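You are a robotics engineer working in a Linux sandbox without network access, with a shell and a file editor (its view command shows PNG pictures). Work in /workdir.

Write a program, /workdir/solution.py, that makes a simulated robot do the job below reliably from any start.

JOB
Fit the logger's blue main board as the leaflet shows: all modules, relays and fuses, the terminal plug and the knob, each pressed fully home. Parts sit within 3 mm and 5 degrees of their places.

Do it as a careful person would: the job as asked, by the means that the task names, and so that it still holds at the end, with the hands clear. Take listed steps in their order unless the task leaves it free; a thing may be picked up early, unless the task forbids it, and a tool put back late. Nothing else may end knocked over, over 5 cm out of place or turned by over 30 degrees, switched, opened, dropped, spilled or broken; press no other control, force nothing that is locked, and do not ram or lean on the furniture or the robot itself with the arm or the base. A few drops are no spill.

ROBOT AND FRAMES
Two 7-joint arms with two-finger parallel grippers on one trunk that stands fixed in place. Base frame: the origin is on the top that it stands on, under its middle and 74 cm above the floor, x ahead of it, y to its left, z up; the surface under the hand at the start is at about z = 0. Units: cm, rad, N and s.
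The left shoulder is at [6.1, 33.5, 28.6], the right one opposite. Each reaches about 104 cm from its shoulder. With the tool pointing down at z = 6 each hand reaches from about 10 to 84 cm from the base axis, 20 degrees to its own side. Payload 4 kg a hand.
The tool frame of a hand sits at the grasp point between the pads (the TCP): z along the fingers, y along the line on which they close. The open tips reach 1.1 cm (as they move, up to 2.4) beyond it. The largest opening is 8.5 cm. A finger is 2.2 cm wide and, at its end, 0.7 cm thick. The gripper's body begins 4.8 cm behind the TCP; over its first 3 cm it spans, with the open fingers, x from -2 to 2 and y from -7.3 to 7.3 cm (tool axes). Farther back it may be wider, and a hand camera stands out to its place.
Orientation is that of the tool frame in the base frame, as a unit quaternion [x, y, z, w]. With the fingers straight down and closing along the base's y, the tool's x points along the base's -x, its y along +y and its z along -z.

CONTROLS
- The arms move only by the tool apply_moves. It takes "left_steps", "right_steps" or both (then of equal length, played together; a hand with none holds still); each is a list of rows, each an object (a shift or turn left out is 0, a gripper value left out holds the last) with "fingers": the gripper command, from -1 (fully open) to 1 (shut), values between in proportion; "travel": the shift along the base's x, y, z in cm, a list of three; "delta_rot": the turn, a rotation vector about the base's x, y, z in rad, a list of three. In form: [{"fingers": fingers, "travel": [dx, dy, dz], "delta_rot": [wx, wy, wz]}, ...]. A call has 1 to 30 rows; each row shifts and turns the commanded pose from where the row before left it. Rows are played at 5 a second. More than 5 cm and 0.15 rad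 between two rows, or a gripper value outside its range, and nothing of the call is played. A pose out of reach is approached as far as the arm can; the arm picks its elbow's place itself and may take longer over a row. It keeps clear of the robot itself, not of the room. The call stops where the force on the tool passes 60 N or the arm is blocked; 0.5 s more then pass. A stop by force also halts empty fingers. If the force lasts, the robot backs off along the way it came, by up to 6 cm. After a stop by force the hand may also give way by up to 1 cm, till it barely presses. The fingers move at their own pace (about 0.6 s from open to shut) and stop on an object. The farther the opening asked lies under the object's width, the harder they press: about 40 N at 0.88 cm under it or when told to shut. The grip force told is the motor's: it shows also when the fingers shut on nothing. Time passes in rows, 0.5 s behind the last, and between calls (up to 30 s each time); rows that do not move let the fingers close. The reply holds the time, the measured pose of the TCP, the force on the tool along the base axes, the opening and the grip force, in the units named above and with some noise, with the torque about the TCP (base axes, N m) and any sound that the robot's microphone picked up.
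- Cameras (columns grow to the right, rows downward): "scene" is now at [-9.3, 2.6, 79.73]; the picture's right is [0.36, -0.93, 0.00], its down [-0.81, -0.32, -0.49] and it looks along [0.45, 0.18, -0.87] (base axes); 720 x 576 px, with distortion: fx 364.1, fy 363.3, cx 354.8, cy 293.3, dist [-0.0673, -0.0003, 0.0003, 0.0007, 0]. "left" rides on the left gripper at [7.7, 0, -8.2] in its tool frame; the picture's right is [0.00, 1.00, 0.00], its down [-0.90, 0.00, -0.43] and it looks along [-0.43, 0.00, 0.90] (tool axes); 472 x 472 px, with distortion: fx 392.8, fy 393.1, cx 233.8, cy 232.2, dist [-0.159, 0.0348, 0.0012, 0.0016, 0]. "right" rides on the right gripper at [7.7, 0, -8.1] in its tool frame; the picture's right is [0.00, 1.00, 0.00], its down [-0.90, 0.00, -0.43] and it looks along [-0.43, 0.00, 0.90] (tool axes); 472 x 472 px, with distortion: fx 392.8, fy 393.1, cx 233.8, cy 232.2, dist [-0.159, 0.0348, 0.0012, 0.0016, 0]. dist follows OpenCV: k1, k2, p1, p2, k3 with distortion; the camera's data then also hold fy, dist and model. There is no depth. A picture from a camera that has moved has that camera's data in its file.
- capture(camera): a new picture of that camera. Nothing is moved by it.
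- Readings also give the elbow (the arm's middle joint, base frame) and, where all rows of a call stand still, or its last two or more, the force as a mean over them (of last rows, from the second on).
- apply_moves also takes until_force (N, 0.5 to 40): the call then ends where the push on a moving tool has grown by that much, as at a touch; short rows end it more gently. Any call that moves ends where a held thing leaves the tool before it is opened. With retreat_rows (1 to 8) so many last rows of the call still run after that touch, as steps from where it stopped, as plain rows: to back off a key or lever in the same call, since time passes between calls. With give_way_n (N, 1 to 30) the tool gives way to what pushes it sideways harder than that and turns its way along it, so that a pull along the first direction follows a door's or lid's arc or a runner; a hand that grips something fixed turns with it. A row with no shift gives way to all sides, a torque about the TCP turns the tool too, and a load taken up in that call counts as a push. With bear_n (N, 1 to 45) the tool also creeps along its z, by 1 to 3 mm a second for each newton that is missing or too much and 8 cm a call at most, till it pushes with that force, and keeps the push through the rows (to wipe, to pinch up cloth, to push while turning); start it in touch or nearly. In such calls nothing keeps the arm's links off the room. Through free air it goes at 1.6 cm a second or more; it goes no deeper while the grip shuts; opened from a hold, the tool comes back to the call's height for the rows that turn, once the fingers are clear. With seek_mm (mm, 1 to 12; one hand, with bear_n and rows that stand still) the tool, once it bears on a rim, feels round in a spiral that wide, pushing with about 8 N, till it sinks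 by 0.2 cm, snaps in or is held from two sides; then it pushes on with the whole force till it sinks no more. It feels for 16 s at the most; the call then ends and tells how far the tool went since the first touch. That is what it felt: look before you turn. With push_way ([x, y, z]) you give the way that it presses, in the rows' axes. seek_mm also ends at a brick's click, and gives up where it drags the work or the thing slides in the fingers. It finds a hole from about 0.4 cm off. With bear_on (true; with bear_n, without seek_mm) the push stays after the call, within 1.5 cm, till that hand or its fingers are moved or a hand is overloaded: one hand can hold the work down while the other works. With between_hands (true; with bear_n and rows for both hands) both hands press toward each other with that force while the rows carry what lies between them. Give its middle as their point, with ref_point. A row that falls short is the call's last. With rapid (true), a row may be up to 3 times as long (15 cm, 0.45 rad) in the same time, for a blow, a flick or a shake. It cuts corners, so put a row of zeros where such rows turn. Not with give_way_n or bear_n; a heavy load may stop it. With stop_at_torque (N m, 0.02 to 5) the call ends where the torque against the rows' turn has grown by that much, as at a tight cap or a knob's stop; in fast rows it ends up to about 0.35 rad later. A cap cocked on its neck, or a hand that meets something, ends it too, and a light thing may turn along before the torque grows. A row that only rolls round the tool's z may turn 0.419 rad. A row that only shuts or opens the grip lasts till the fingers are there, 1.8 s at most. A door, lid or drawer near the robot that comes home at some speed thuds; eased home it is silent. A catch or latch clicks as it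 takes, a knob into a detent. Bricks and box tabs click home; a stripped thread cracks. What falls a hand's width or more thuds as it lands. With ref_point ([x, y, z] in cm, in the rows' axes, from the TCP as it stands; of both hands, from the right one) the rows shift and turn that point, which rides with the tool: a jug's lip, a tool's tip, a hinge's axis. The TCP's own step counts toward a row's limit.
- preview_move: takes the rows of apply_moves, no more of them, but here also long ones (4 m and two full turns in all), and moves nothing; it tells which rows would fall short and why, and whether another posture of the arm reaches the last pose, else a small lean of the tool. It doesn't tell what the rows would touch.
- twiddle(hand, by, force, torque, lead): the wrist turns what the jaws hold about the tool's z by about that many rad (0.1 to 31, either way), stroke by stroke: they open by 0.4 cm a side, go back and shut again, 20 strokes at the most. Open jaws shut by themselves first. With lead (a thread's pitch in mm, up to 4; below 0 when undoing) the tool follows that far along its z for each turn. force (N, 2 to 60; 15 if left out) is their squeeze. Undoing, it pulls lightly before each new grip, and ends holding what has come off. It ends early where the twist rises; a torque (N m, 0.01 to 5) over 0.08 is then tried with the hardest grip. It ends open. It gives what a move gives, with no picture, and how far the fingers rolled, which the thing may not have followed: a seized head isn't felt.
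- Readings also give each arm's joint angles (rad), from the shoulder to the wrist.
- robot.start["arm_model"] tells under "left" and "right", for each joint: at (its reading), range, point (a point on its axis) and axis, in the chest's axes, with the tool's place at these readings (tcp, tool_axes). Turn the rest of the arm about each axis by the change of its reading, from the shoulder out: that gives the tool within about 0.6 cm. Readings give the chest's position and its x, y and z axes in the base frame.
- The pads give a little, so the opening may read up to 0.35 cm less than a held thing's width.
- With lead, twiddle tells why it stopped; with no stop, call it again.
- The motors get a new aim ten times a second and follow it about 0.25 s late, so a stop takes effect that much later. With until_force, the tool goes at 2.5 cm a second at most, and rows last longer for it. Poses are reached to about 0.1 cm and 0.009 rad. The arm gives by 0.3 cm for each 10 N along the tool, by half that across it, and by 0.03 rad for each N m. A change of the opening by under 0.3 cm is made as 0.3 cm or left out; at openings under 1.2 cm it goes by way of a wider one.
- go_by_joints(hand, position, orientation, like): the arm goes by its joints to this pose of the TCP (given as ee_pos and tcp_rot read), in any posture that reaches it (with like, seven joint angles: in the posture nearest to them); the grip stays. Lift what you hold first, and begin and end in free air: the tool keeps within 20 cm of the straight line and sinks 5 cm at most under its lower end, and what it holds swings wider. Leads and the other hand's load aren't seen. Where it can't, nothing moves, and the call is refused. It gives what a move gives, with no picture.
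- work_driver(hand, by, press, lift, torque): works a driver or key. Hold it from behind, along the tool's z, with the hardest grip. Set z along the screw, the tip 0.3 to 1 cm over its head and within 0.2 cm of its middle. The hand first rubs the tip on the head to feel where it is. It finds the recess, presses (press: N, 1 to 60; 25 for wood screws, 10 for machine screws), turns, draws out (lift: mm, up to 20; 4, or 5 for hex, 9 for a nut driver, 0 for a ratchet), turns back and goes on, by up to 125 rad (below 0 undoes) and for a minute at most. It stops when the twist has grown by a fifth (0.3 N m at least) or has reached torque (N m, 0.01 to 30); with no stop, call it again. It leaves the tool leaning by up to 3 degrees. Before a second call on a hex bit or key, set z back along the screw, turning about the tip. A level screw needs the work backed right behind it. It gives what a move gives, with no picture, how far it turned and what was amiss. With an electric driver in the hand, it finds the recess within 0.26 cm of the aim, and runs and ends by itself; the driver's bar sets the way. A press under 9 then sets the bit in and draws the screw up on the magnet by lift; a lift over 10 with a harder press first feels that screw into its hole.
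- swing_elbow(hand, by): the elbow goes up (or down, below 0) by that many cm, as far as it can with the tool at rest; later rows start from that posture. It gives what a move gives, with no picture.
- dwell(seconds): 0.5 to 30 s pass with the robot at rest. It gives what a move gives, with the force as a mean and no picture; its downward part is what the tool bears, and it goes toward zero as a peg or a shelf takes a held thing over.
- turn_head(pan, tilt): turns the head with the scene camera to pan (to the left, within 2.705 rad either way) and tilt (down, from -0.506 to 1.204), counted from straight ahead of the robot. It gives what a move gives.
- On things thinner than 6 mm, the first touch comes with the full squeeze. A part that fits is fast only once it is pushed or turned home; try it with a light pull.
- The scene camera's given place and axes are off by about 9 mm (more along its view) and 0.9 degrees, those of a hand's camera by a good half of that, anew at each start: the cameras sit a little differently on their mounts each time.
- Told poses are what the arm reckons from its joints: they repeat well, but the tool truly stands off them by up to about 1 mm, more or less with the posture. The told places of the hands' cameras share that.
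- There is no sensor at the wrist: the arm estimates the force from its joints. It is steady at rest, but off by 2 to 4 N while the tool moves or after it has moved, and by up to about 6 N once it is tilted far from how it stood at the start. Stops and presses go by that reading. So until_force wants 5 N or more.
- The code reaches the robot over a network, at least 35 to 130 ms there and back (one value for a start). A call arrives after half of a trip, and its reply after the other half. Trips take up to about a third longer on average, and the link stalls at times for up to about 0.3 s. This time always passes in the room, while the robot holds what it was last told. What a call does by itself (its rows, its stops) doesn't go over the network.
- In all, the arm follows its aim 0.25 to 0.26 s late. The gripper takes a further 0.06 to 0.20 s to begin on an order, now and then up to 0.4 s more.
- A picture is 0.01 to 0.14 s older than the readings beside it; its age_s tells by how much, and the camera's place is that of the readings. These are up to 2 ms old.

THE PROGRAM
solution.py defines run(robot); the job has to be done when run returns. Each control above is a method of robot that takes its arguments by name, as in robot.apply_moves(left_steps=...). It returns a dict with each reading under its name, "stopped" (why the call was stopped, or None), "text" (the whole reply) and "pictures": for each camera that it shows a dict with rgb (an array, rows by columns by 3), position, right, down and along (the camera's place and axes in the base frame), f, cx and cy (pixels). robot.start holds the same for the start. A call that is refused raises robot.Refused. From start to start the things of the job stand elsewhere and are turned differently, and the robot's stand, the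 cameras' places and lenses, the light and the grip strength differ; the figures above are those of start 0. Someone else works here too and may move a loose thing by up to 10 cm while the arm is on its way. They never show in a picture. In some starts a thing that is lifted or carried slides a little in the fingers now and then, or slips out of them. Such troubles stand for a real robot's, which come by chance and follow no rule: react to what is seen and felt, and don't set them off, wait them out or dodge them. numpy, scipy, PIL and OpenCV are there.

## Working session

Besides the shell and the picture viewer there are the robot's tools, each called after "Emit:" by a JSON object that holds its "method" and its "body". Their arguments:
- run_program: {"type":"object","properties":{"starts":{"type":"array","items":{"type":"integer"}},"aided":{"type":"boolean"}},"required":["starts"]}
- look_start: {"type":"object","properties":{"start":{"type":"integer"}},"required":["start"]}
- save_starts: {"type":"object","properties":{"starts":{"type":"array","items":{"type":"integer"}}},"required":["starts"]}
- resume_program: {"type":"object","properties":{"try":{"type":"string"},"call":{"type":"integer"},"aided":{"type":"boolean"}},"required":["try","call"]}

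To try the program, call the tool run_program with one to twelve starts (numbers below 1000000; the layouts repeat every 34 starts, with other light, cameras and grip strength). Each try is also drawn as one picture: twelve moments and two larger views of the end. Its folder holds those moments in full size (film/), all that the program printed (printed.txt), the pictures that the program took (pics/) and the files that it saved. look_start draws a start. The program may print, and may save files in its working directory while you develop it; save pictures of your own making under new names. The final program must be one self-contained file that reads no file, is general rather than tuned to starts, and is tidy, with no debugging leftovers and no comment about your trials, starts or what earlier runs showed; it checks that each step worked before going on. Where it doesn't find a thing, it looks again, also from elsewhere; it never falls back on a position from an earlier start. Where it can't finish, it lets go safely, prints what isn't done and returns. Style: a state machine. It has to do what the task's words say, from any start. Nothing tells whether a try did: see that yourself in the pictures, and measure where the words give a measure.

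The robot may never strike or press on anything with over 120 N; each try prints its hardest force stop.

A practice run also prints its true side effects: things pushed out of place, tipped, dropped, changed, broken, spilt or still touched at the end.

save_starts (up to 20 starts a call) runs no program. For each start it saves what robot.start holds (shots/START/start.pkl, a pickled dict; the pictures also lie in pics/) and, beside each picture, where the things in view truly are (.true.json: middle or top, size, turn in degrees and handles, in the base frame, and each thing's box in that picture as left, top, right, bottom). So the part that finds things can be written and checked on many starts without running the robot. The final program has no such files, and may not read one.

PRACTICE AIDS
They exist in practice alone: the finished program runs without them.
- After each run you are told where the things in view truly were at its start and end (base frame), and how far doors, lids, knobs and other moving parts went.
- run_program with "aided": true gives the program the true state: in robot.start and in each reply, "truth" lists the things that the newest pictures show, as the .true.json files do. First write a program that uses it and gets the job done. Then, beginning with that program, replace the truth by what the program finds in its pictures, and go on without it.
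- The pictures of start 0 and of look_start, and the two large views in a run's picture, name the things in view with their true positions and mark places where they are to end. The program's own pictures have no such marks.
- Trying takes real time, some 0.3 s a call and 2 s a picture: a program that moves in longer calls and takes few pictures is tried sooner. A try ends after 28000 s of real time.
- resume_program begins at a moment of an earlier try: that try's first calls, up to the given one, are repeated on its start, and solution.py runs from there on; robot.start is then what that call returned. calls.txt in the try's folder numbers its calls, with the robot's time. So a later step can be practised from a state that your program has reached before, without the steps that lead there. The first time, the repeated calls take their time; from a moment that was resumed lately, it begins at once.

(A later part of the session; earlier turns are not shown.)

View /workdir/viz/a.png

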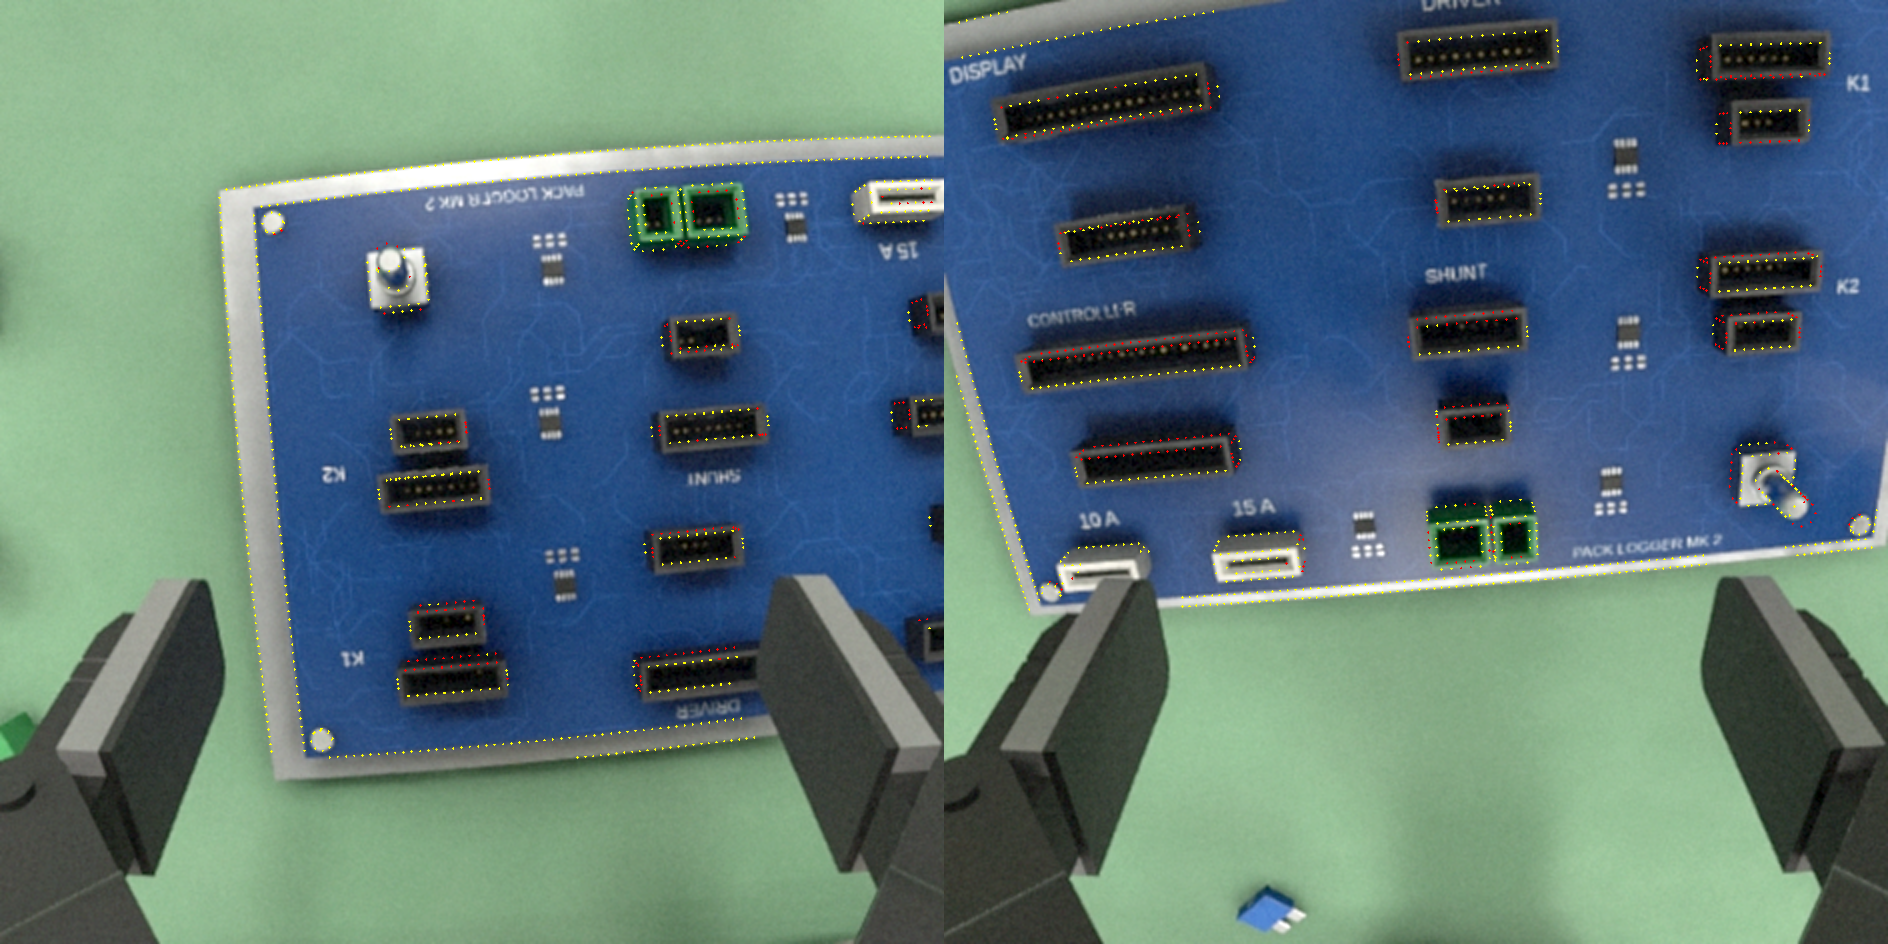

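```bash
cd /workdir; ls -la . src dev runs; wc -l src/*.py dev/*.py
```

```text
.:
total 44
drwxr-xr-x  9 agent agent 4096 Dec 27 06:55 .
drwxr-xr-x 22 root  root  4096 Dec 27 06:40 ..
drwxr-xr-x  3 agent agent 4096 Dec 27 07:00 dev
drwxr-xr-x  2 agent agent 4096 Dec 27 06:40 pics
drwxr-xr-x  9 agent agent 4096 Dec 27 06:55 runs
drwxr-xr-x 36 agent agent 4096 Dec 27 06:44 shots
-rw-r--r--  1 agent agent 1178 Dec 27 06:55 solution.py
drwxr-xr-x  2 agent agent 4096 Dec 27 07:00 src
drwxr-xr-x  3 agent agent 4096 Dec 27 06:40 start0
drwxr-xr-x  2 agent agent 4096 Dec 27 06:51 viz

dev:
total 11924
drwxr-xr-x 3 agent agent     4096 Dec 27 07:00 .
drwxr-xr-x 9 agent agent     4096 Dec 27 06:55 ..
drwxr-xr-x 2 agent agent     4096 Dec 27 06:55 __pycache__
-rw-r--r-- 1 agent agent    65083 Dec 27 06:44 allt.pkl
-rw-r--r-- 1 agent agent 12039165 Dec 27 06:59 ba.pkl
-rw-r--r-- 1 agent agent     2719 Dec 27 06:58 ba.py
-rw-r--r-- 1 agent agent     1644 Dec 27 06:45 base.py
-rw-r--r-- 1 agent agent     2117 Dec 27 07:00 board.pkl
-rw-r--r-- 1 agent agent     4548 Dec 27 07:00 dims.py
-rw-r--r-- 1 agent agent     2919 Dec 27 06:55 gather.py
-rw-r--r-- 1 agent agent     2792 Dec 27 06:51 kin0.py
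-rw-r--r-- 1 agent agent      176 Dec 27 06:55 lib.py
-rw-r--r-- 1 agent agent     1326 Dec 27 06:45 map.py
-rw-r--r-- 1 agent agent     1283 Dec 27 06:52 meas.py
-rw-r--r-- 1 agent agent      581 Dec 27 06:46 mont.py
-rw-r--r-- 1 agent agent      952 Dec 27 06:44 ov.py
-rw-r--r-- 1 agent agent    31454 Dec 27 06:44 ov.txt
-rw-r--r-- 1 agent agent     1436 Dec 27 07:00 shapes.py
-rw-r--r-- 1 agent agent      617 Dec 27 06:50 zero.py

runs:
total 36
drwxr-xr-x 9 agent agent 4096 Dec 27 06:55 .
drwxr-xr-x 9 agent agent 4096 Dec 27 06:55 ..
drwxr-xr-x 3 agent agent 4096 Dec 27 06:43 002_start1
drwxr-xr-x 4 agent agent 4096 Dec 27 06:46 004_start1
drwxr-xr-x 4 agent agent 4096 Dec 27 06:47 005_start1
drwxr-xr-x 4 agent agent 4096 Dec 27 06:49 006_start1
drwxr-xr-x 4 agent agent 4096 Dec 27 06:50 007_start7
drwxr-xr-x 4 agent agent 4096 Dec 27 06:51 008_start7
drwxr-xr-x 4 agent agent 4096 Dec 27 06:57 009_start4

src:
total 52
drwxr-xr-x 2 agent agent  4096 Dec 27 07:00 .
drwxr-xr-x 9 agent agent  4096 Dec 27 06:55 ..
-rw-r--r-- 1 agent agent   715 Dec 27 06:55 00_head.py
-rw-r--r-- 1 agent agent  4806 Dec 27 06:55 10_geometry.py
-rw-r--r-- 1 agent agent  2613 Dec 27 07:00 15_model.py
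-rw-r--r-- 1 agent agent  8769 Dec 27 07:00 30_vision.py
-rw-r--r-- 1 agent agent 15122 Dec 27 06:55 40_arm.py
   16 src/00_head.py
  130 src/10_geometry.py
   48 src/15_model.py
  173 src/30_vision.py
  303 src/40_arm.py
   43 dev/ba.py
   32 dev/base.py
   63 dev/dims.py
   53 dev/gather.py
   47 dev/kin0.py
    4 dev/lib.py
   20 dev/map.py
   19 dev/meas.py
    9 dev/mont.py
   16 dev/ov.py
   15 dev/shapes.py
   11 dev/zero.py
 1002 total
```

```bash
cd /workdir; cat src/00_head.py src/10_geometry.py src/15_model.py src/30_vision.py
```

```text
"""Fits the logger's main board in the order of its leaflet.

The head camera finds the table, the leaflet, the board and the loose parts. The hand
cameras are calibrated on the board and then measure each part on the table, in the
fingers and in its socket, by fitting box models to the edges in the picture. A planner
with its own kinematics picks arm, grip and route, and sets a part down in between where
it has to be turned upright or passed to the other arm. A state machine (Job) drives it.

Lengths are in cm, angles in rad; poses are 4 x 4 matrices in the base frame.
"""
import itertools
from dataclasses import dataclass, field

import cv2
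import numpy as np
from scipy.spatial.transform import Rotation
# ---------------------------------------------------------------------------- geometry

EX, EY, EZ = np.eye(3)
CORNERS = np.array(list(itertools.product((-1.0, 1.0), repeat=3)))


def unit(v):
    return v / np.maximum(np.linalg.norm(v, axis=-1, keepdims=True), 1e-9)


def turn(vector):
    return Rotation.from_rotvec(vector).as_matrix()


def turn_vector(matrix):
    return Rotation.from_matrix(matrix).as_rotvec()


def pose(rotation=None, place=(0, 0, 0)):
    out = np.eye(4)
    out[:3, :3] = np.eye(3) if rotation is None else rotation
    out[:3, 3] = place
    return out


def flat_pose(x, y, yaw, z=0.0):
    return pose(turn(EZ * yaw), (x, y, z))


def inverse(t):
    return pose(t[:3, :3].T, -t[:3, :3].T @ t[:3, 3])


def carry(t, points):
    return np.asarray(points, float) @ t[:3, :3].T + t[:3, 3]


def raised(t, height):
    return pose(place=EZ * height) @ t


def nudge(step, about=(0, 0, 0)):
    """The motion that turns by step[3:] about a point and shifts by step[:3]."""
    rotation = turn(step[3:])
    return pose(rotation, step[:3] + about - rotation @ about)


def difference(a, b, about=(0, 0, 0)):
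    """The step that nudge() needs to bring pose b onto pose a."""
    motion = a @ inverse(b)
    return np.r_[carry(motion, about) - about, turn_vector(motion[:3, :3])]


def heading(v):
    return np.arctan2(v[1], v[0])


def level(angle):
    return np.array([np.cos(angle), np.sin(angle), 0.0])


class Boxes:
    """A set of oriented boxes: middles, axes (as columns) and half sizes."""

    def __init__(self, middle=(), axes=(), half=()):
        self.middle = np.reshape(middle, (-1, 3)).astype(float)
        self.axes = np.reshape(axes, (-1, 3, 3)).astype(float)
        self.half = np.reshape(half, (-1, 3)).astype(float)

    @staticmethod
    def of(spans):
        """Boxes along the axes, each given as (x0, x1, y0, y1, z0, z1)."""
        spans = np.reshape(spans, (-1, 3, 2))
        return Boxes(spans.mean(2), [np.eye(3)] * len(spans), np.ptp(spans, axis=2) / 2)

    @staticmethod
    def join(sets):
        sets = [Boxes(), *sets]
        return Boxes(*(np.concatenate([getattr(s, name) for s in sets])
                       for name in ("middle", "axes", "half")))

    def __len__(self):
        return len(self.middle)

    def __getitem__(self, which):
        return Boxes(self.middle[which], self.axes[which], self.half[which])

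    def moved(self, t):
        return Boxes(carry(t, self.middle), t[:3, :3] @ self.axes, self.half)

    def grown(self, margin):
        return Boxes(self.middle, self.axes, self.half + margin)

    def corners(self):
        return self.middle[:, None] + (CORNERS * self.half[:, None]) @ self.axes.transpose(0, 2, 1)

    def _along_axes(self, vectors):
        return (vectors @ self.axes.transpose(1, 0, 2).reshape(3, -1)).reshape(len(vectors), len(self), 3)

    def distance(self, points):
        """Signed distance of each point from each box."""
        local = self._along_axes(points) - np.einsum("bi,bij->bj", self.middle, self.axes)
        x, y, z = np.moveaxis(np.abs(local) - self.half, 2, 0)
        outside = np.sqrt(np.maximum(x, 0) ** 2 + np.maximum(y, 0) ** 2 + np.maximum(z, 0) ** 2)
        return outside + np.minimum(np.maximum(np.maximum(x, y), z), 0)

    def entry(self, origin, rays):
        """Where each ray enters each box, in lengths of the ray (inf for a miss)."""
        start = np.einsum("bi,bij->bj", origin - self.middle, self.axes)
        rate = 1 / (self._along_axes(rays) + 1e-12)
        centre, reach = -start * rate, self.half * np.abs(rate)
        first, last = np.moveaxis(centre - reach, 2, 0), np.moveaxis(centre + reach, 2, 0)
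        near = np.maximum(np.maximum(first[0], first[1]), first[2])
        far = np.minimum(np.minimum(last[0], last[1]), last[2])
        return np.where((near <= far) & (near > 0), near, np.inf)

    def separation(self, other):
        """Pair by pair, the widest gap along any separating axis (below 0: they overlap)."""
        r = self.axes.transpose(0, 2, 1) @ other.axes
        t = np.einsum("ni,nij->nj", other.middle - self.middle, self.axes)
        a, b, size = self.half, other.half, np.abs(r)
        own = np.abs(t) - a - np.einsum("nij,nj->ni", size, b)
        theirs = np.abs(np.einsum("ni,nij->nj", t, r)) - b - np.einsum("nij,ni->nj", size, a)
        i, j = [1, 2, 0], [2, 0, 1]
        across = (np.abs(t[:, j, None] * r[:, i] - t[:, i, None] * r[:, j])
                  - a[:, i, None] * size[:, j] - a[:, j, None] * size[:, i]
                  - b[:, None, i] * size[:, :, j] - b[:, None, j] * size[:, :, i])
        length = np.sqrt(np.maximum(1 - r * r, 1e-12))
        across = np.where(length > 0.05, across / length, -np.inf)
        return np.hstack([own, theirs, across.reshape(-1, 9)]).max(1)
# ---------------------------------------------------------------------------- box models

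# Colours as they show in a picture that is balanced on the table's mat.
COLOURS = {
    "mat": (100, 140, 100), "black": (34, 35, 36), "hole": (12, 13, 14), "steel": (150, 152, 152),
    "white": (175, 175, 165), "board": (28, 58, 118), "laminate": (28, 80, 42), "screen": (48, 76, 160),
    "red": (150, 30, 26), "violet": (72, 26, 100), "orange": (190, 105, 22), "green": (42, 140, 62),
    "blue": (30, 85, 175), "navy": (22, 36, 70), "grey": (125, 125, 127), "mirror": (88, 112, 90),
}
PAINTS = list(COLOURS)
PALETTE = np.array(list(COLOURS.values()), np.float32)


def block(paint, x, y, length, depth, low, high):
    return paint, Boxes([(x, y, (low + high) / 2)], [np.eye(3)], [(length / 2, depth / 2, (high - low) / 2)])


def drum(paint, x, y, diameter, low, high, count=4):
    """An upright cylinder, as the union of slats turned about its axis."""
    half_angle = np.pi / 2 / count
    radius = diameter / 2 / np.sqrt(np.sinc(1 / count))
    half = (radius * np.cos(half_angle), radius * np.sin(half_angle), (high - low) / 2)
    return paint, Boxes([(x, y, (low + high) / 2)] * count,
                        [turn(EZ * 2 * half_angle * k) for k in range(count)], [half] * count)


class Model:
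    """A rigid thing made of painted boxes, with points along its edges."""

    def __init__(self, pieces, spacing=0.12):
        self.boxes = Boxes.join(boxes for _, boxes in pieces)
        self.paints = np.concatenate([[PAINTS.index(paint)] * len(boxes) for paint, boxes in pieces])
        corners = self.boxes.corners().reshape(-1, 3)
        self.low, self.high = corners.min(0), corners.max(0)
        self.middle, self.radius = (self.low + self.high) / 2, np.linalg.norm(self.high - self.low) / 2
        self.hull = Boxes([self.middle], [np.eye(3)], [(self.high - self.low) / 2])
        points, ways = [], []
        for middle, axes, half in zip(self.boxes.middle, self.boxes.axes, self.boxes.half):
            for axis in np.nonzero(half > 0.09)[0]:
                count = max(1, int(2 * half[axis] / spacing) - 1)
                for corner in CORNERS[CORNERS[:, axis] > 0]:
                    local = np.tile(corner, (count, 1))
                    local[:, axis] = np.linspace(-1, 1, count + 2)[1:-1]
                    points.append(middle + (local * half) @ axes.T)
                    ways += [axes[:, axis]] * count
        points = np.vstack(points)
        exposed = self.boxes.distance(points).min(1) > -0.004
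        self.points, self.ways = points[exposed], np.array(ways)[exposed]
# ---------------------------------------------------------------------------- pictures and edge fitting

class Picture:
    """A picture with its camera; blind holds boxes (base frame) that hide what lies behind them."""

    def __init__(self, data, mount=np.eye(4), gain=None, blind=Boxes()):
        axes = Rotation.from_matrix(np.array([data["right"], data["down"], data["along"]]).T).as_matrix()
        self.told = pose(axes, data["position"])
        self.pose = self.told @ mount
        self.focal = np.array([data["f"], data.get("fy", data["f"])])
        self.centre = np.array([data["cx"], data["cy"]])
        self.lens = np.array(data.get("dist", np.zeros(5)), float)
        self.blind = blind
        rgb = np.asarray(data["rgb"], np.float32)
        self.size = np.array(rgb.shape[1::-1])
        self.gain = self.balance(rgb, gain)
        self.rgb = rgb * self.gain
        self.smooth = cv2.GaussianBlur(self.rgb, (0, 0), 0.6)

    @staticmethod
    def balance(rgb, before):
        """Gains that give the mat its standard colour."""
        small = cv2.resize(rgb, None, fx=0.25, fy=0.25, interpolation=cv2.INTER_AREA).reshape(-1, 3) + 1
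        green_red, green_blue = small[:, 1] / small[:, 0], small[:, 1] / small[:, 2]
        mat = (green_red > 1.15) & (green_red < 2.0) & (green_blue > 1.1) & (green_blue < 2.0) & (small[:, 1] > 35)
        if before is not None and mat.mean() < 0.12:
            return before
        return PALETTE[0] / np.median(small[mat] if mat.any() else small, axis=0)

    @property
    def eye(self):
        return self.pose[:3, 3]

    def project(self, points):
        local = (points - self.eye) @ self.pose[:3, :3]
        x, y = np.moveaxis(local[..., :2] / np.maximum(local[..., 2:], 0.5), -1, 0).clip(-1.5, 1.5)
        k1, k2, p1, p2, k3 = self.lens
        r = x * x + y * y
        radial = 1 + r * (k1 + r * (k2 + r * k3))
        bent = np.stack([x * radial + 2 * p1 * x * y + p2 * (r + 2 * x * x),
                         y * radial + 2 * p2 * x * y + p1 * (r + 2 * y * y)], -1)
        return np.where(local[..., 2:] > 0.5, bent * self.focal + self.centre, -1e3)

    def rays(self, pixels):
        bent = ((np.reshape(pixels, (-1, 1, 2)) - self.centre) / self.focal).astype(np.float64)
        if not len(bent):
            return np.empty((0, 3))
        flat = cv2.undistortPointsIter(bent, np.eye(3), self.lens, None, None, (cv2.TERM_CRITERIA_COUNT, 12, 0))
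        return np.c_[flat[:, 0], np.ones(len(flat))] @ self.pose[:3, :3].T

    def on_plane(self, pixels, height=0.0):
        rays = self.rays(pixels)
        return self.eye + rays * ((height - self.eye[2]) / np.minimum(rays[:, 2:], -1e-3))

    def inside(self, pixels, border=0):
        return ((pixels >= border) & (pixels <= self.size - 1 - border)).all(-1)

    def scale(self, point):
        """Pixels per cm at a point."""
        return self.focal[0] / np.linalg.norm(point - self.eye)

    def shows(self, points, border=4):
        points = np.reshape(points, (-1, 3))
        hidden = self.blind.entry(self.eye, points - self.eye).min(1, initial=np.inf) < 1
        return self.inside(self.project(points), border) & ~hidden

    def sample(self, pixels, image=None):
        """Values at a two-dimensional array of pixel places."""
        return cv2.remap(self.smooth if image is None else image, pixels.astype(np.float32), None,
                         cv2.INTER_CUBIC, borderMode=cv2.BORDER_REPLICATE)


def first_hits(boxes, eye, rays):
    """The box that each ray meets first (-1 for none) and the normal of the face there."""
    entry = boxes.entry(eye, rays)
    index = entry.argmin(1)
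    depth = entry[np.arange(len(rays)), index]
    hit = np.isfinite(depth)
    spot = eye + rays * np.where(hit, depth, 0)[:, None] - boxes.middle[index]
    local = np.einsum("ni,nij->nj", spot, boxes.axes[index])
    face = (np.abs(local) - boxes.half[index]).argmax(1)
    rows = np.arange(len(rays))
    normal = boxes.axes[index, :, face] * np.sign(local[rows, face])[:, None]
    return np.where(hit, index, -1), normal


@dataclass
class Edges:
    """Edge points of a model, and how far across each the picture shows its edge."""
    points: np.ndarray
    slope: np.ndarray
    offset: np.ndarray
    weight: np.ndarray
    index: np.ndarray


def measure_edges(picture, model, place, reach, backdrop="mat"):
    """Looks for the model's visible edges within reach (pixels) of where its place puts them."""
    points = carry(place, model.points)
    boxes = model.boxes.moved(place)
    index = np.nonzero(picture.shows(points, reach + 3))[0]
    index = index[boxes.grown(-0.003).entry(picture.eye, points[index] - picture.eye).min(1) > 1]
    points = points[index]
    pixels = picture.project(points)
    jacobian = (picture.project(points[:, None] + 0.01 * np.eye(3)) - pixels[:, None]) / 0.01
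    along = np.einsum("ni,nij->nj", model.ways[index] @ place[:3, :3].T, jacobian)
    keep = np.linalg.norm(along, axis=1) > 0.3 * picture.scale(carry(place, model.middle))
    along = unit(along)
    across = along[:, ::-1] * (1, -1)

    (box_a, normal_a), (box_b, normal_b) = (first_hits(boxes, picture.eye, picture.rays(pixels + side * across))
                                            for side in (-1.0, 1.0))
    paints = np.r_[model.paints, PAINTS.index(backdrop or "mat")]
    expected = PALETTE[paints[box_b]] - PALETTE[paints[box_a]]
    outline = (box_a < 0) != (box_b < 0)
    contrast = np.linalg.norm(expected, axis=1) > 30
    keep &= contrast | outline | ((box_a >= 0) & ((normal_a * normal_b).sum(1) < 0.6))
    if not keep.any():
        return Edges(np.empty((0, 3)), np.empty((0, 3)), *np.empty((3, 0)))
    known = (contrast & ~(outline & (backdrop is None)))[keep]
    pixels, along, across, expected = pixels[keep], along[keep], across[keep], unit(expected[keep])

    steps = np.arange(-reach - 1, reach + 1.01, 0.5)
    line = pixels[:, None] + steps[:, None] * across[:, None]
    profile = sum(picture.sample(line + shift * along[:, None]) for shift in (-1.0, 0.0, 1.0)) / 3
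    change = profile[:, 2:] - profile[:, :-2]
    size = np.linalg.norm(change, axis=2)
    agreement = np.einsum("nsc,nc->ns", change, expected) / np.maximum(size, 1e-3)
    liking = np.where(known[:, None], np.clip(0.45 + agreement, 0.05, 1), 0.8)
    merit = np.minimum(size, 12 + 0.15 * size) * liking * np.exp(-(steps[1:-1] / reach) ** 2)
    peaks = (size[:, 1:-1] >= size[:, :-2]) & (size[:, 1:-1] > size[:, 2:])
    best = np.where(peaks, merit[:, 1:-1], 0).argmax(1) + 1
    rows = np.arange(len(best))
    before, top, after = (size[rows, best + k] for k in (-1, 0, 1))
    offset = steps[best + 1] + 0.25 * (after - before) / np.maximum(2 * top - before - after, 1e-3)
    weight = peaks[rows, best - 1] * np.clip((top - 2.5) / 8, 0, 1) * liking[rows, best]
    weight *= np.where(contrast[keep] | outline[keep], 1, 0.4)
    slope = np.einsum("nij,nj->ni", jacobian[keep], across)
    return Edges(points[keep], slope, np.where(weight > 0, offset, 0), weight, index[keep])


@dataclass
class Fit:
    """A fitted pose; support is the share of the looked-for edge points that lie on an edge."""
    place: np.ndarray
    information: np.ndarray
    support: float
    count: int


def looseness(frame, shifts, turns):
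    """The information matrix of a pose known to within these shifts and turns along a frame's axes."""
    axes = np.kron(np.eye(2), frame[:3, :3])
    return axes @ np.diag(np.r_[shifts, turns] ** -2.0) @ axes.T


def fit_pose(pictures, model, place, prior, reaches=(5, 3, 2, 2), backdrop="mat", anchor=None):
    """Moves a model onto its edges in the pictures; prior ties it to the anchor (else to where it began)."""
    anchor = place if anchor is None else anchor
    for reach in reaches:
        middle = carry(place, model.middle)
        found = [measure_edges(picture, model, place, reach, backdrop) for picture in pictures]
        points, slope, offset, weight = (np.concatenate([getattr(edges, name) for edges in found])
                                         for name in ("points", "slope", "offset", "weight"))
        rows = np.c_[slope, np.cross(points - middle, slope)]
        strayed, step = difference(place, anchor, middle), np.zeros(6)
        for width in reach * np.array([1.0, 0.6, 0.35, 0.25, 0.25]):
            trust = weight / (1 + ((offset - rows @ step) / width) ** 2) ** 2
            information = rows.T @ (rows * trust[:, None])
            step = np.linalg.solve(information + prior, rows.T @ (offset * trust) - prior @ strayed)
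        place = nudge(step, middle) @ place
    on_edge = (np.abs(offset - rows @ step) < 0.8) & (weight > 0.1)
    return Fit(place, information, on_edge.sum() / max(len(on_edge), 1), int(on_edge.sum()))
```

```bash
cd /workdir; cat src/40_arm.py
```

```text
# ---------------------------------------------------------------------------- arms and routes

FULL_OPENING = 8.5
JOINT_MARGIN = 0.07
SWIVELS = np.linspace(-1.5, 1.5, 13)


def tip_reach(width):
    """How far the finger tips stand beyond the TCP at this opening."""
    return np.sqrt(5.715 ** 2 - (width / 2 - 0.6) ** 2) - 3.3


def finger_boxes(width, widest=None):
    """Pads and their backs in the tool frame; with widest, all that they sweep up to that opening."""
    inner, outer = width / 2, (widest or width) / 2
    tip, root = tip_reach(width), tip_reach(2 * outer) - 3.75
    return Boxes.of([(-x, x, side * (inner + y0), side * (outer + y1), root, tip - short)
                     for x, y0, y1, short in ((1.1, 0, 0.65, 0), (0.75, 0.65, 1.25, 0.65))
                     for side in (-1, 1)])


def body_boxes(width):
    """The rest of the gripper with its cameras, in the tool frame."""
    half, root = width / 2, tip_reach(width) - 3.75
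    knuckle = 6.2 + 0.17 * width
    return Boxes.of([(-1.45, 1.45, side * (half - 0.1), side * (half + 1.6), -5.0, root) for side in (-1, 1)]
                    + [(-1.4, 1.4, -half - 3.4, half + 3.4, -5.0, root - 0.6),
                       (-2.0, 2.0, -knuckle, knuckle, -9.6, -4.8),
                       (-3.8, 3.8, -3.8, 3.8, -17.0, -9.8),
                       (-5.7, -3.0, -1.6, 1.6, -12.2, -8.1),
                       (5.6, 10.0, -1.6, 1.6, -12.0, -8.0),
                       (3.0, 7.6, -4.7, 4.7, -17.2, -13.6)])


def hand_boxes(width, margin, finger_margin=None, widest=None):
    fingers = finger_boxes(width, widest).grown(margin if finger_margin is None else finger_margin)
    return Boxes.join([fingers, body_boxes(widest or width).grown(margin)])


def ball_chain(a, b, radius, count):
    return [(*(np.add(a, np.subtract(b, a) * k)), radius) for k in np.linspace(0, 1, count)]


MAST = np.array(ball_chain((0, 0, 1), (0, 0, 3), 5.0, 2) + ball_chain((-9, 0, 9.3), (5.8, 0, 9.3), 2.7, 8)
                + ball_chain((0, 0, 10), (-17, 0, 76), 2.5, 24) + [(-14, 0, 80, 9.0)])

# Balls that cover an arm: (joint, next joint, share of the way between them, radius).
LIMBS = np.array([(1, 3, 0.0, 6.2)] + [(1, 3, k, 5.2) for k in np.linspace(0.14, 0.86, 6)]
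                 + [(3, 5, 0.0, 6.4)] + [(3, 5, k, 4.6) for k in np.linspace(0.17, 0.83, 5)]
                 + [(5, 7, 0.0, 5.2), (5, 7, 0.16, 4.8), (5, 7, 0.3, 4.2), (5, 7, 0.42, 4.0)])
UPPER_ARM, WRIST = slice(0, 5), slice(12, None)


class Chain:
    """Kinematics of one arm; all methods work on many postures at once."""

    def __init__(self, model, chest):
        points = np.vstack([model["point"], model["tcp"]]) + chest
        axes, tool = np.array(model["axis"]), np.array(model["tool_axes"]).T
        for i, angle in enumerate(model["at"]):
            back = turn(-unit(axes[i]) * angle)
            points[i + 1:] = (points[i + 1:] - points[i]) @ back.T + points[i]
            axes[i + 1:], tool = axes[i + 1:] @ back.T, back @ tool
        self.points, self.axes, self.tool = points, np.round(axes), np.round(tool)
        self.low, self.high = np.array(model["range"]).T
        self.shoulder = np.r_[points[0, :2], points[1, 2]]
        self.upper, self.fore, self.hand = np.diff(points[[1, 3, 5, 7], 2])
        self.column = np.array(ball_chain(self.shoulder * (1, 1, 0), self.shoulder - 7 * EZ, 4.9, 8))

    def forward(self, q):
        """Joint places (the last is the TCP), joint axes and tool poses."""
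        q = np.atleast_2d(q)
        rotation = np.tile(np.eye(3), (len(q), 1, 1))
        places, axes = np.empty((len(q), 8, 3)), np.empty((len(q), 7, 3))
        places[:, 0] = self.points[0]
        for i, axis in enumerate(self.axes):
            k, angle = np.cross(np.eye(3), axis), q[:, i, None, None]
            axes[:, i] = rotation @ axis
            rotation = rotation @ (np.eye(3) + np.sin(angle) * k + (1 - np.cos(angle)) * (k @ k))
            places[:, i + 1] = places[:, i] + rotation @ (self.points[i + 1] - self.points[i])
        tools = np.tile(np.eye(4), (len(q), 1, 1))
        tools[:, :3, :3], tools[:, :3, 3] = rotation @ self.tool, places[:, 7]
        return places, axes, tools

    def tool_pose(self, q):
        return self.forward(q)[2][0]

    def balls(self, places):
        a, b = places[:, LIMBS[:, 0].astype(int)], places[:, LIMBS[:, 1].astype(int)]
        return a + (b - a) * LIMBS[:, 2:3]

    def slack(self, q):
        return np.minimum(q - self.low, self.high - q).min(-1) - JOINT_MARGIN

    def refine(self, q, target, rounds=3):
        """Moves postures onto tool poses by the least change; tells which of them arrive."""
        q = np.array(q, float, ndmin=2)
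        for left in range(rounds, -1, -1):
            places, axes, tools = self.forward(q)
            swing = turn_vector(target[..., :3, :3] @ tools[:, :3, :3].transpose(0, 2, 1))
            error = np.hstack([target[..., :3, 3] - places[:, 7], 30 * swing])
            if left:
                rows = np.concatenate([np.cross(axes, places[:, 7:] - places[:, :7]), 30 * axes], 2)
                square = rows.transpose(0, 2, 1) @ rows + np.eye(6)
                q += (rows @ np.linalg.solve(square, error[:, :, None]))[:, :, 0]
        return q, (np.linalg.norm(error, axis=1) < 0.1) & (self.slack(q) > 0)

    def postures(self, target):
        """Postures that put the tool at a pose, over elbow swivels and both kinds of shoulder and wrist."""
        wrist = target[:3, 3] - target[:3, 2] * self.hand - self.shoulder
        span = np.linalg.norm(wrist)
        bend = np.arccos(np.clip((span ** 2 - self.upper ** 2 - self.fore ** 2)
                                 / (2 * self.upper * self.fore), -1, 1))
        if not 0.25 < bend < self.high[3] - JOINT_MARGIN:
            return np.empty((0, 7))
        line = wrist / span
        along = (self.upper ** 2 - self.fore ** 2 + span ** 2) / (2 * span)
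        up = unit(EZ - line * line[2])
        circle = np.outer(np.cos(SWIVELS), up) + np.outer(np.sin(SWIVELS), np.cross(line, up))
        elbow = line * along + np.sqrt(self.upper ** 2 - along ** 2) * circle
        upper, fore = unit(elbow), unit(wrist - elbow)
        hinge = unit(np.cross(upper, fore))
        shoulder_turn = np.stack([np.cross(hinge, upper), hinge, upper], 2)
        wrist_turn = np.stack([np.cross(hinge, fore), hinge, fore], 1) @ target[:3, :3] @ self.tool.T

        def angles(m, sign):
            return np.c_[np.arctan2(sign * m[:, 1, 2], sign * m[:, 0, 2]),
                         sign * np.arccos(np.clip(m[:, 2, 2], -1, 1)),
                         np.arctan2(sign * m[:, 2, 1], -sign * m[:, 2, 0])]

        q = np.vstack([np.c_[angles(shoulder_turn, a), np.full(len(SWIVELS), bend), angles(wrist_turn, b)]
                       for a in (1, -1) for b in (1, -1)]) * self.axes.sum(1)
        q, arrived = self.refine(q, target)
        return q[arrived]

    def strain(self, q):
        """How awkward postures are: low elbow, joints near their ends, twisted or straight wrist."""
        elbow = self.forward(q)[0][:, 3, 2]
        return ((self.shoulder[2] + self.upper - elbow) * 0.04 + 4 * np.maximum(0.2 - self.slack(q), 0)
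                + 0.6 * np.maximum(np.abs(q[:, 4]) - 1.6, 0) + 4 * np.maximum(0.35 - np.abs(q[:, 5]), 0)
                + 2 * np.maximum(0.6 - q[:, 3], 0))


class Space:
    """What one arm has to keep clear of: boxes for the room, balls for the rest of the robot."""

    ARM_MARGIN, BODY_MARGIN = 1.2, 0.8

    def __init__(self, chain, boxes, balls):
        self.chain, self.boxes = chain, boxes
        self.balls = np.vstack([balls, MAST])
        self.large = boxes[boxes.corners()[:, :, 2].max(1) > 6]

    def hand_gap(self, tools, shape, enough=1.0):
        """For each tool pose, how far boxes in the tool frame stay from everything (at most enough)."""
        tools = np.reshape(tools, (-1, 4, 4))
        rotations, origins = tools[:, :3, :3], tools[:, :3, 3]
        placed = Boxes(shape.middle @ rotations.transpose(0, 2, 1) + origins[:, None],
                       rotations[:, None] @ shape.axes, np.tile(shape.half, (len(tools), 1)))
        gap = placed.middle[:, 2] - (np.abs(placed.axes[:, 2]) * placed.half).sum(1)
        reach = np.linalg.norm(placed.half, axis=1)[:, None] + enough
        mine, theirs = np.nonzero(self.boxes.distance(placed.middle) < reach)
        if len(mine):
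            np.minimum.at(gap, mine, placed[mine].separation(self.boxes[theirs]))
        gap = np.minimum(gap.reshape(len(tools), -1).min(1), enough)
        balls = np.vstack([self.balls, self.chain.column])
        local = (balls[:, :3] - origins[:, None]) @ rotations
        which, ball = np.nonzero(np.linalg.norm(local + 8 * EZ, axis=2) < 16 + balls[:, 3])
        if len(which):
            np.minimum.at(gap, which, shape.distance(local[which, ball]).min(1) - balls[ball, 3] - self.BODY_MARGIN)
        return gap

    def arm_gap(self, q, shape):
        """For each posture, how far the links stay from everything, and the hand from its own arm."""
        places, _, tools = self.chain.forward(q)
        middles, radii = self.chain.balls(places), LIMBS[:, 3]
        moving = middles[:, 2:]
        room = np.minimum(self.large.distance(moving.reshape(-1, 3)).min(1, initial=np.inf).reshape(len(places), -1),
                          moving[:, :, 2] - 3)
        gaps = [room - radii[2:] - self.ARM_MARGIN]
        for mine, size, theirs, other in ((middles, radii, self.balls[None, :, :3], self.balls[:, 3]),
                                          (middles[:, WRIST], radii[WRIST], self.chain.column[None, :, :3], 4.9),
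                                          (middles[:, WRIST], radii[WRIST], middles[:, UPPER_ARM], radii[UPPER_ARM])):
            square = ((mine ** 2).sum(2)[:, :, None] + (theirs ** 2).sum(2)[:, None]
                      - 2 * mine @ theirs.transpose(0, 2, 1))
            gaps.append((np.sqrt(np.abs(square)) - other).min(2) - size - self.ARM_MARGIN)
        local = (middles[:, UPPER_ARM] - places[:, 7:]) @ tools[:, :3, :3]
        gaps.append(shape.distance(local.reshape(-1, 3)).min(1).reshape(len(places), -1)
                    - radii[UPPER_ARM] - self.BODY_MARGIN)
        return np.hstack(gaps).min(1)

    def free(self, q, shape):
        q = np.atleast_2d(q)
        good = self.arm_gap(q, shape) > 0
        if good.any():
            good[good] = self.hand_gap(self.chain.forward(q[good])[2], shape, 0.1) > 0
        return good

    def postures(self, tools, shape):
        """Postures at the first tool pose from which the arm can pass on to the others, with their strain."""
        first = self.chain.postures(tools[0])
        q, cost = first, np.zeros(len(first))
        for index, tool in enumerate(tools):
            if not len(q):
                break
            good = np.ones(len(q), bool)
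            if index:
                after, good = self.chain.refine(q, tool)
                q, good = after, good & (np.abs(after - q).max(1) < 0.7)
            gap = self.arm_gap(q, shape)
            good &= gap > 0
            cost = np.maximum(cost, self.chain.strain(q) + 0.3 * np.maximum(3 - gap, 0))
            first, q, cost = first[good], q[good], cost[good]
        return first, cost


def between(a, b, step):
    count = int(np.ceil(np.abs(b - a).max() / step)) + 1
    return np.linspace(a, b, max(count, 2))


class Router:
    """Finds joint waypoints from one posture to another; allowed() may narrow down the tool poses."""

    def __init__(self, space, shape, allowed=None):
        self.space, self.chain, self.shape, self.allowed = space, space.chain, shape, allowed
        self.random = np.random.default_rng(0)

    def passable(self, q):
        good = self.space.free(q, self.shape)
        return good & self.allowed(self.chain.forward(q)[2]) if self.allowed else good

    def clear(self, a, b):
        line = between(a, b, 0.03)[1:]
        return self.passable(line[len(line) // 2 % 6::6]).all() and self.passable(line).all() \
            if len(line) > 6 else self.passable(line).all()

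    def route(self, start, goal, patience=400):
        """The waypoints after start, or None."""
        path = [start, goal] if self.clear(start, goal) else self.arch(start, goal) or self.grow(start, goal, patience)
        return path and self.shorten(path)[1:]

    def arch(self, start, goal):
        """Lets the tool travel straight, rising on the way only as far as it has to."""
        line = between(start, goal, 0.2)
        line = np.linspace(start, goal, max(len(line), 7))
        share = np.linspace(0, 1, len(line))[:, None]
        tools = self.chain.forward(line)[2]
        straight = tools[0, :3, 3] + share * (tools[-1, :3, 3] - tools[0, :3, 3])
        for height in (0, 4, 10, 20, 32):
            tools[:, :3, 3] = straight + height * EZ * np.minimum(4 * np.minimum(share, 1 - share), 1)
            q, arrived = self.chain.refine(line, tools, 6)
            path = [start, *q[1:-1][arrived[1:-1]], goal]
            if self.passable(np.array(path[1:])).all() and all(self.clear(*leg) for leg in zip(path, path[1:])):
                return path
        return None

    def grow(self, start, goal, patience):
        """Two random trees that grow toward each other."""
        trees = [([start], [None]), ([goal], [None])]
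        for round_ in range(patience):
            spread = 0.3 + 1.2 * round_ / patience
            aim = start + self.random.random(7) * (goal - start) + self.random.normal(0, spread, 7)
            aim = np.clip(aim, self.chain.low + 2 * JOINT_MARGIN, self.chain.high - 2 * JOINT_MARGIN)
            tip = self.extend(trees[round_ % 2], aim, 0.6)
            if tip is not None:
                other = self.extend(trees[1 - round_ % 2], tip, np.inf)
                if other is not None and np.allclose(tip, other):
                    return self.branch(trees[0])[::-1] + self.branch(trees[1])[1:]
        return None

    def extend(self, tree, aim, longest):
        nodes, parents = tree
        nearest = int(np.linalg.norm(np.array(nodes) - aim, axis=1).argmin())
        way = aim - nodes[nearest]
        line = between(nodes[nearest], nodes[nearest] + way * min(1, longest / max(np.abs(way).max(), 1e-9)), 0.04)[1:]
        done = 0
        while done < len(line):
            good = np.logical_and.accumulate(self.passable(line[done:done + 16]))
            done += good.sum()
            if not good.all():
                break
        if done < min(3, len(line)):
            return None
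        nodes.append(line[done - 1])
        parents.append(nearest)
        return nodes[-1]

    @staticmethod
    def branch(tree):
        nodes, parents = tree
        index, out = len(nodes) - 1, []
        while index is not None:
            out.append(nodes[index])
            index = parents[index]
        return out

    def shorten(self, path):
        out, at = [path[0]], 0
        while at < len(path) - 1:
            at = next((k for k in range(len(path) - 1, at + 1, -1) if self.clear(path[at], path[k])), at + 1)
            out.append(path[at])
        return out
```

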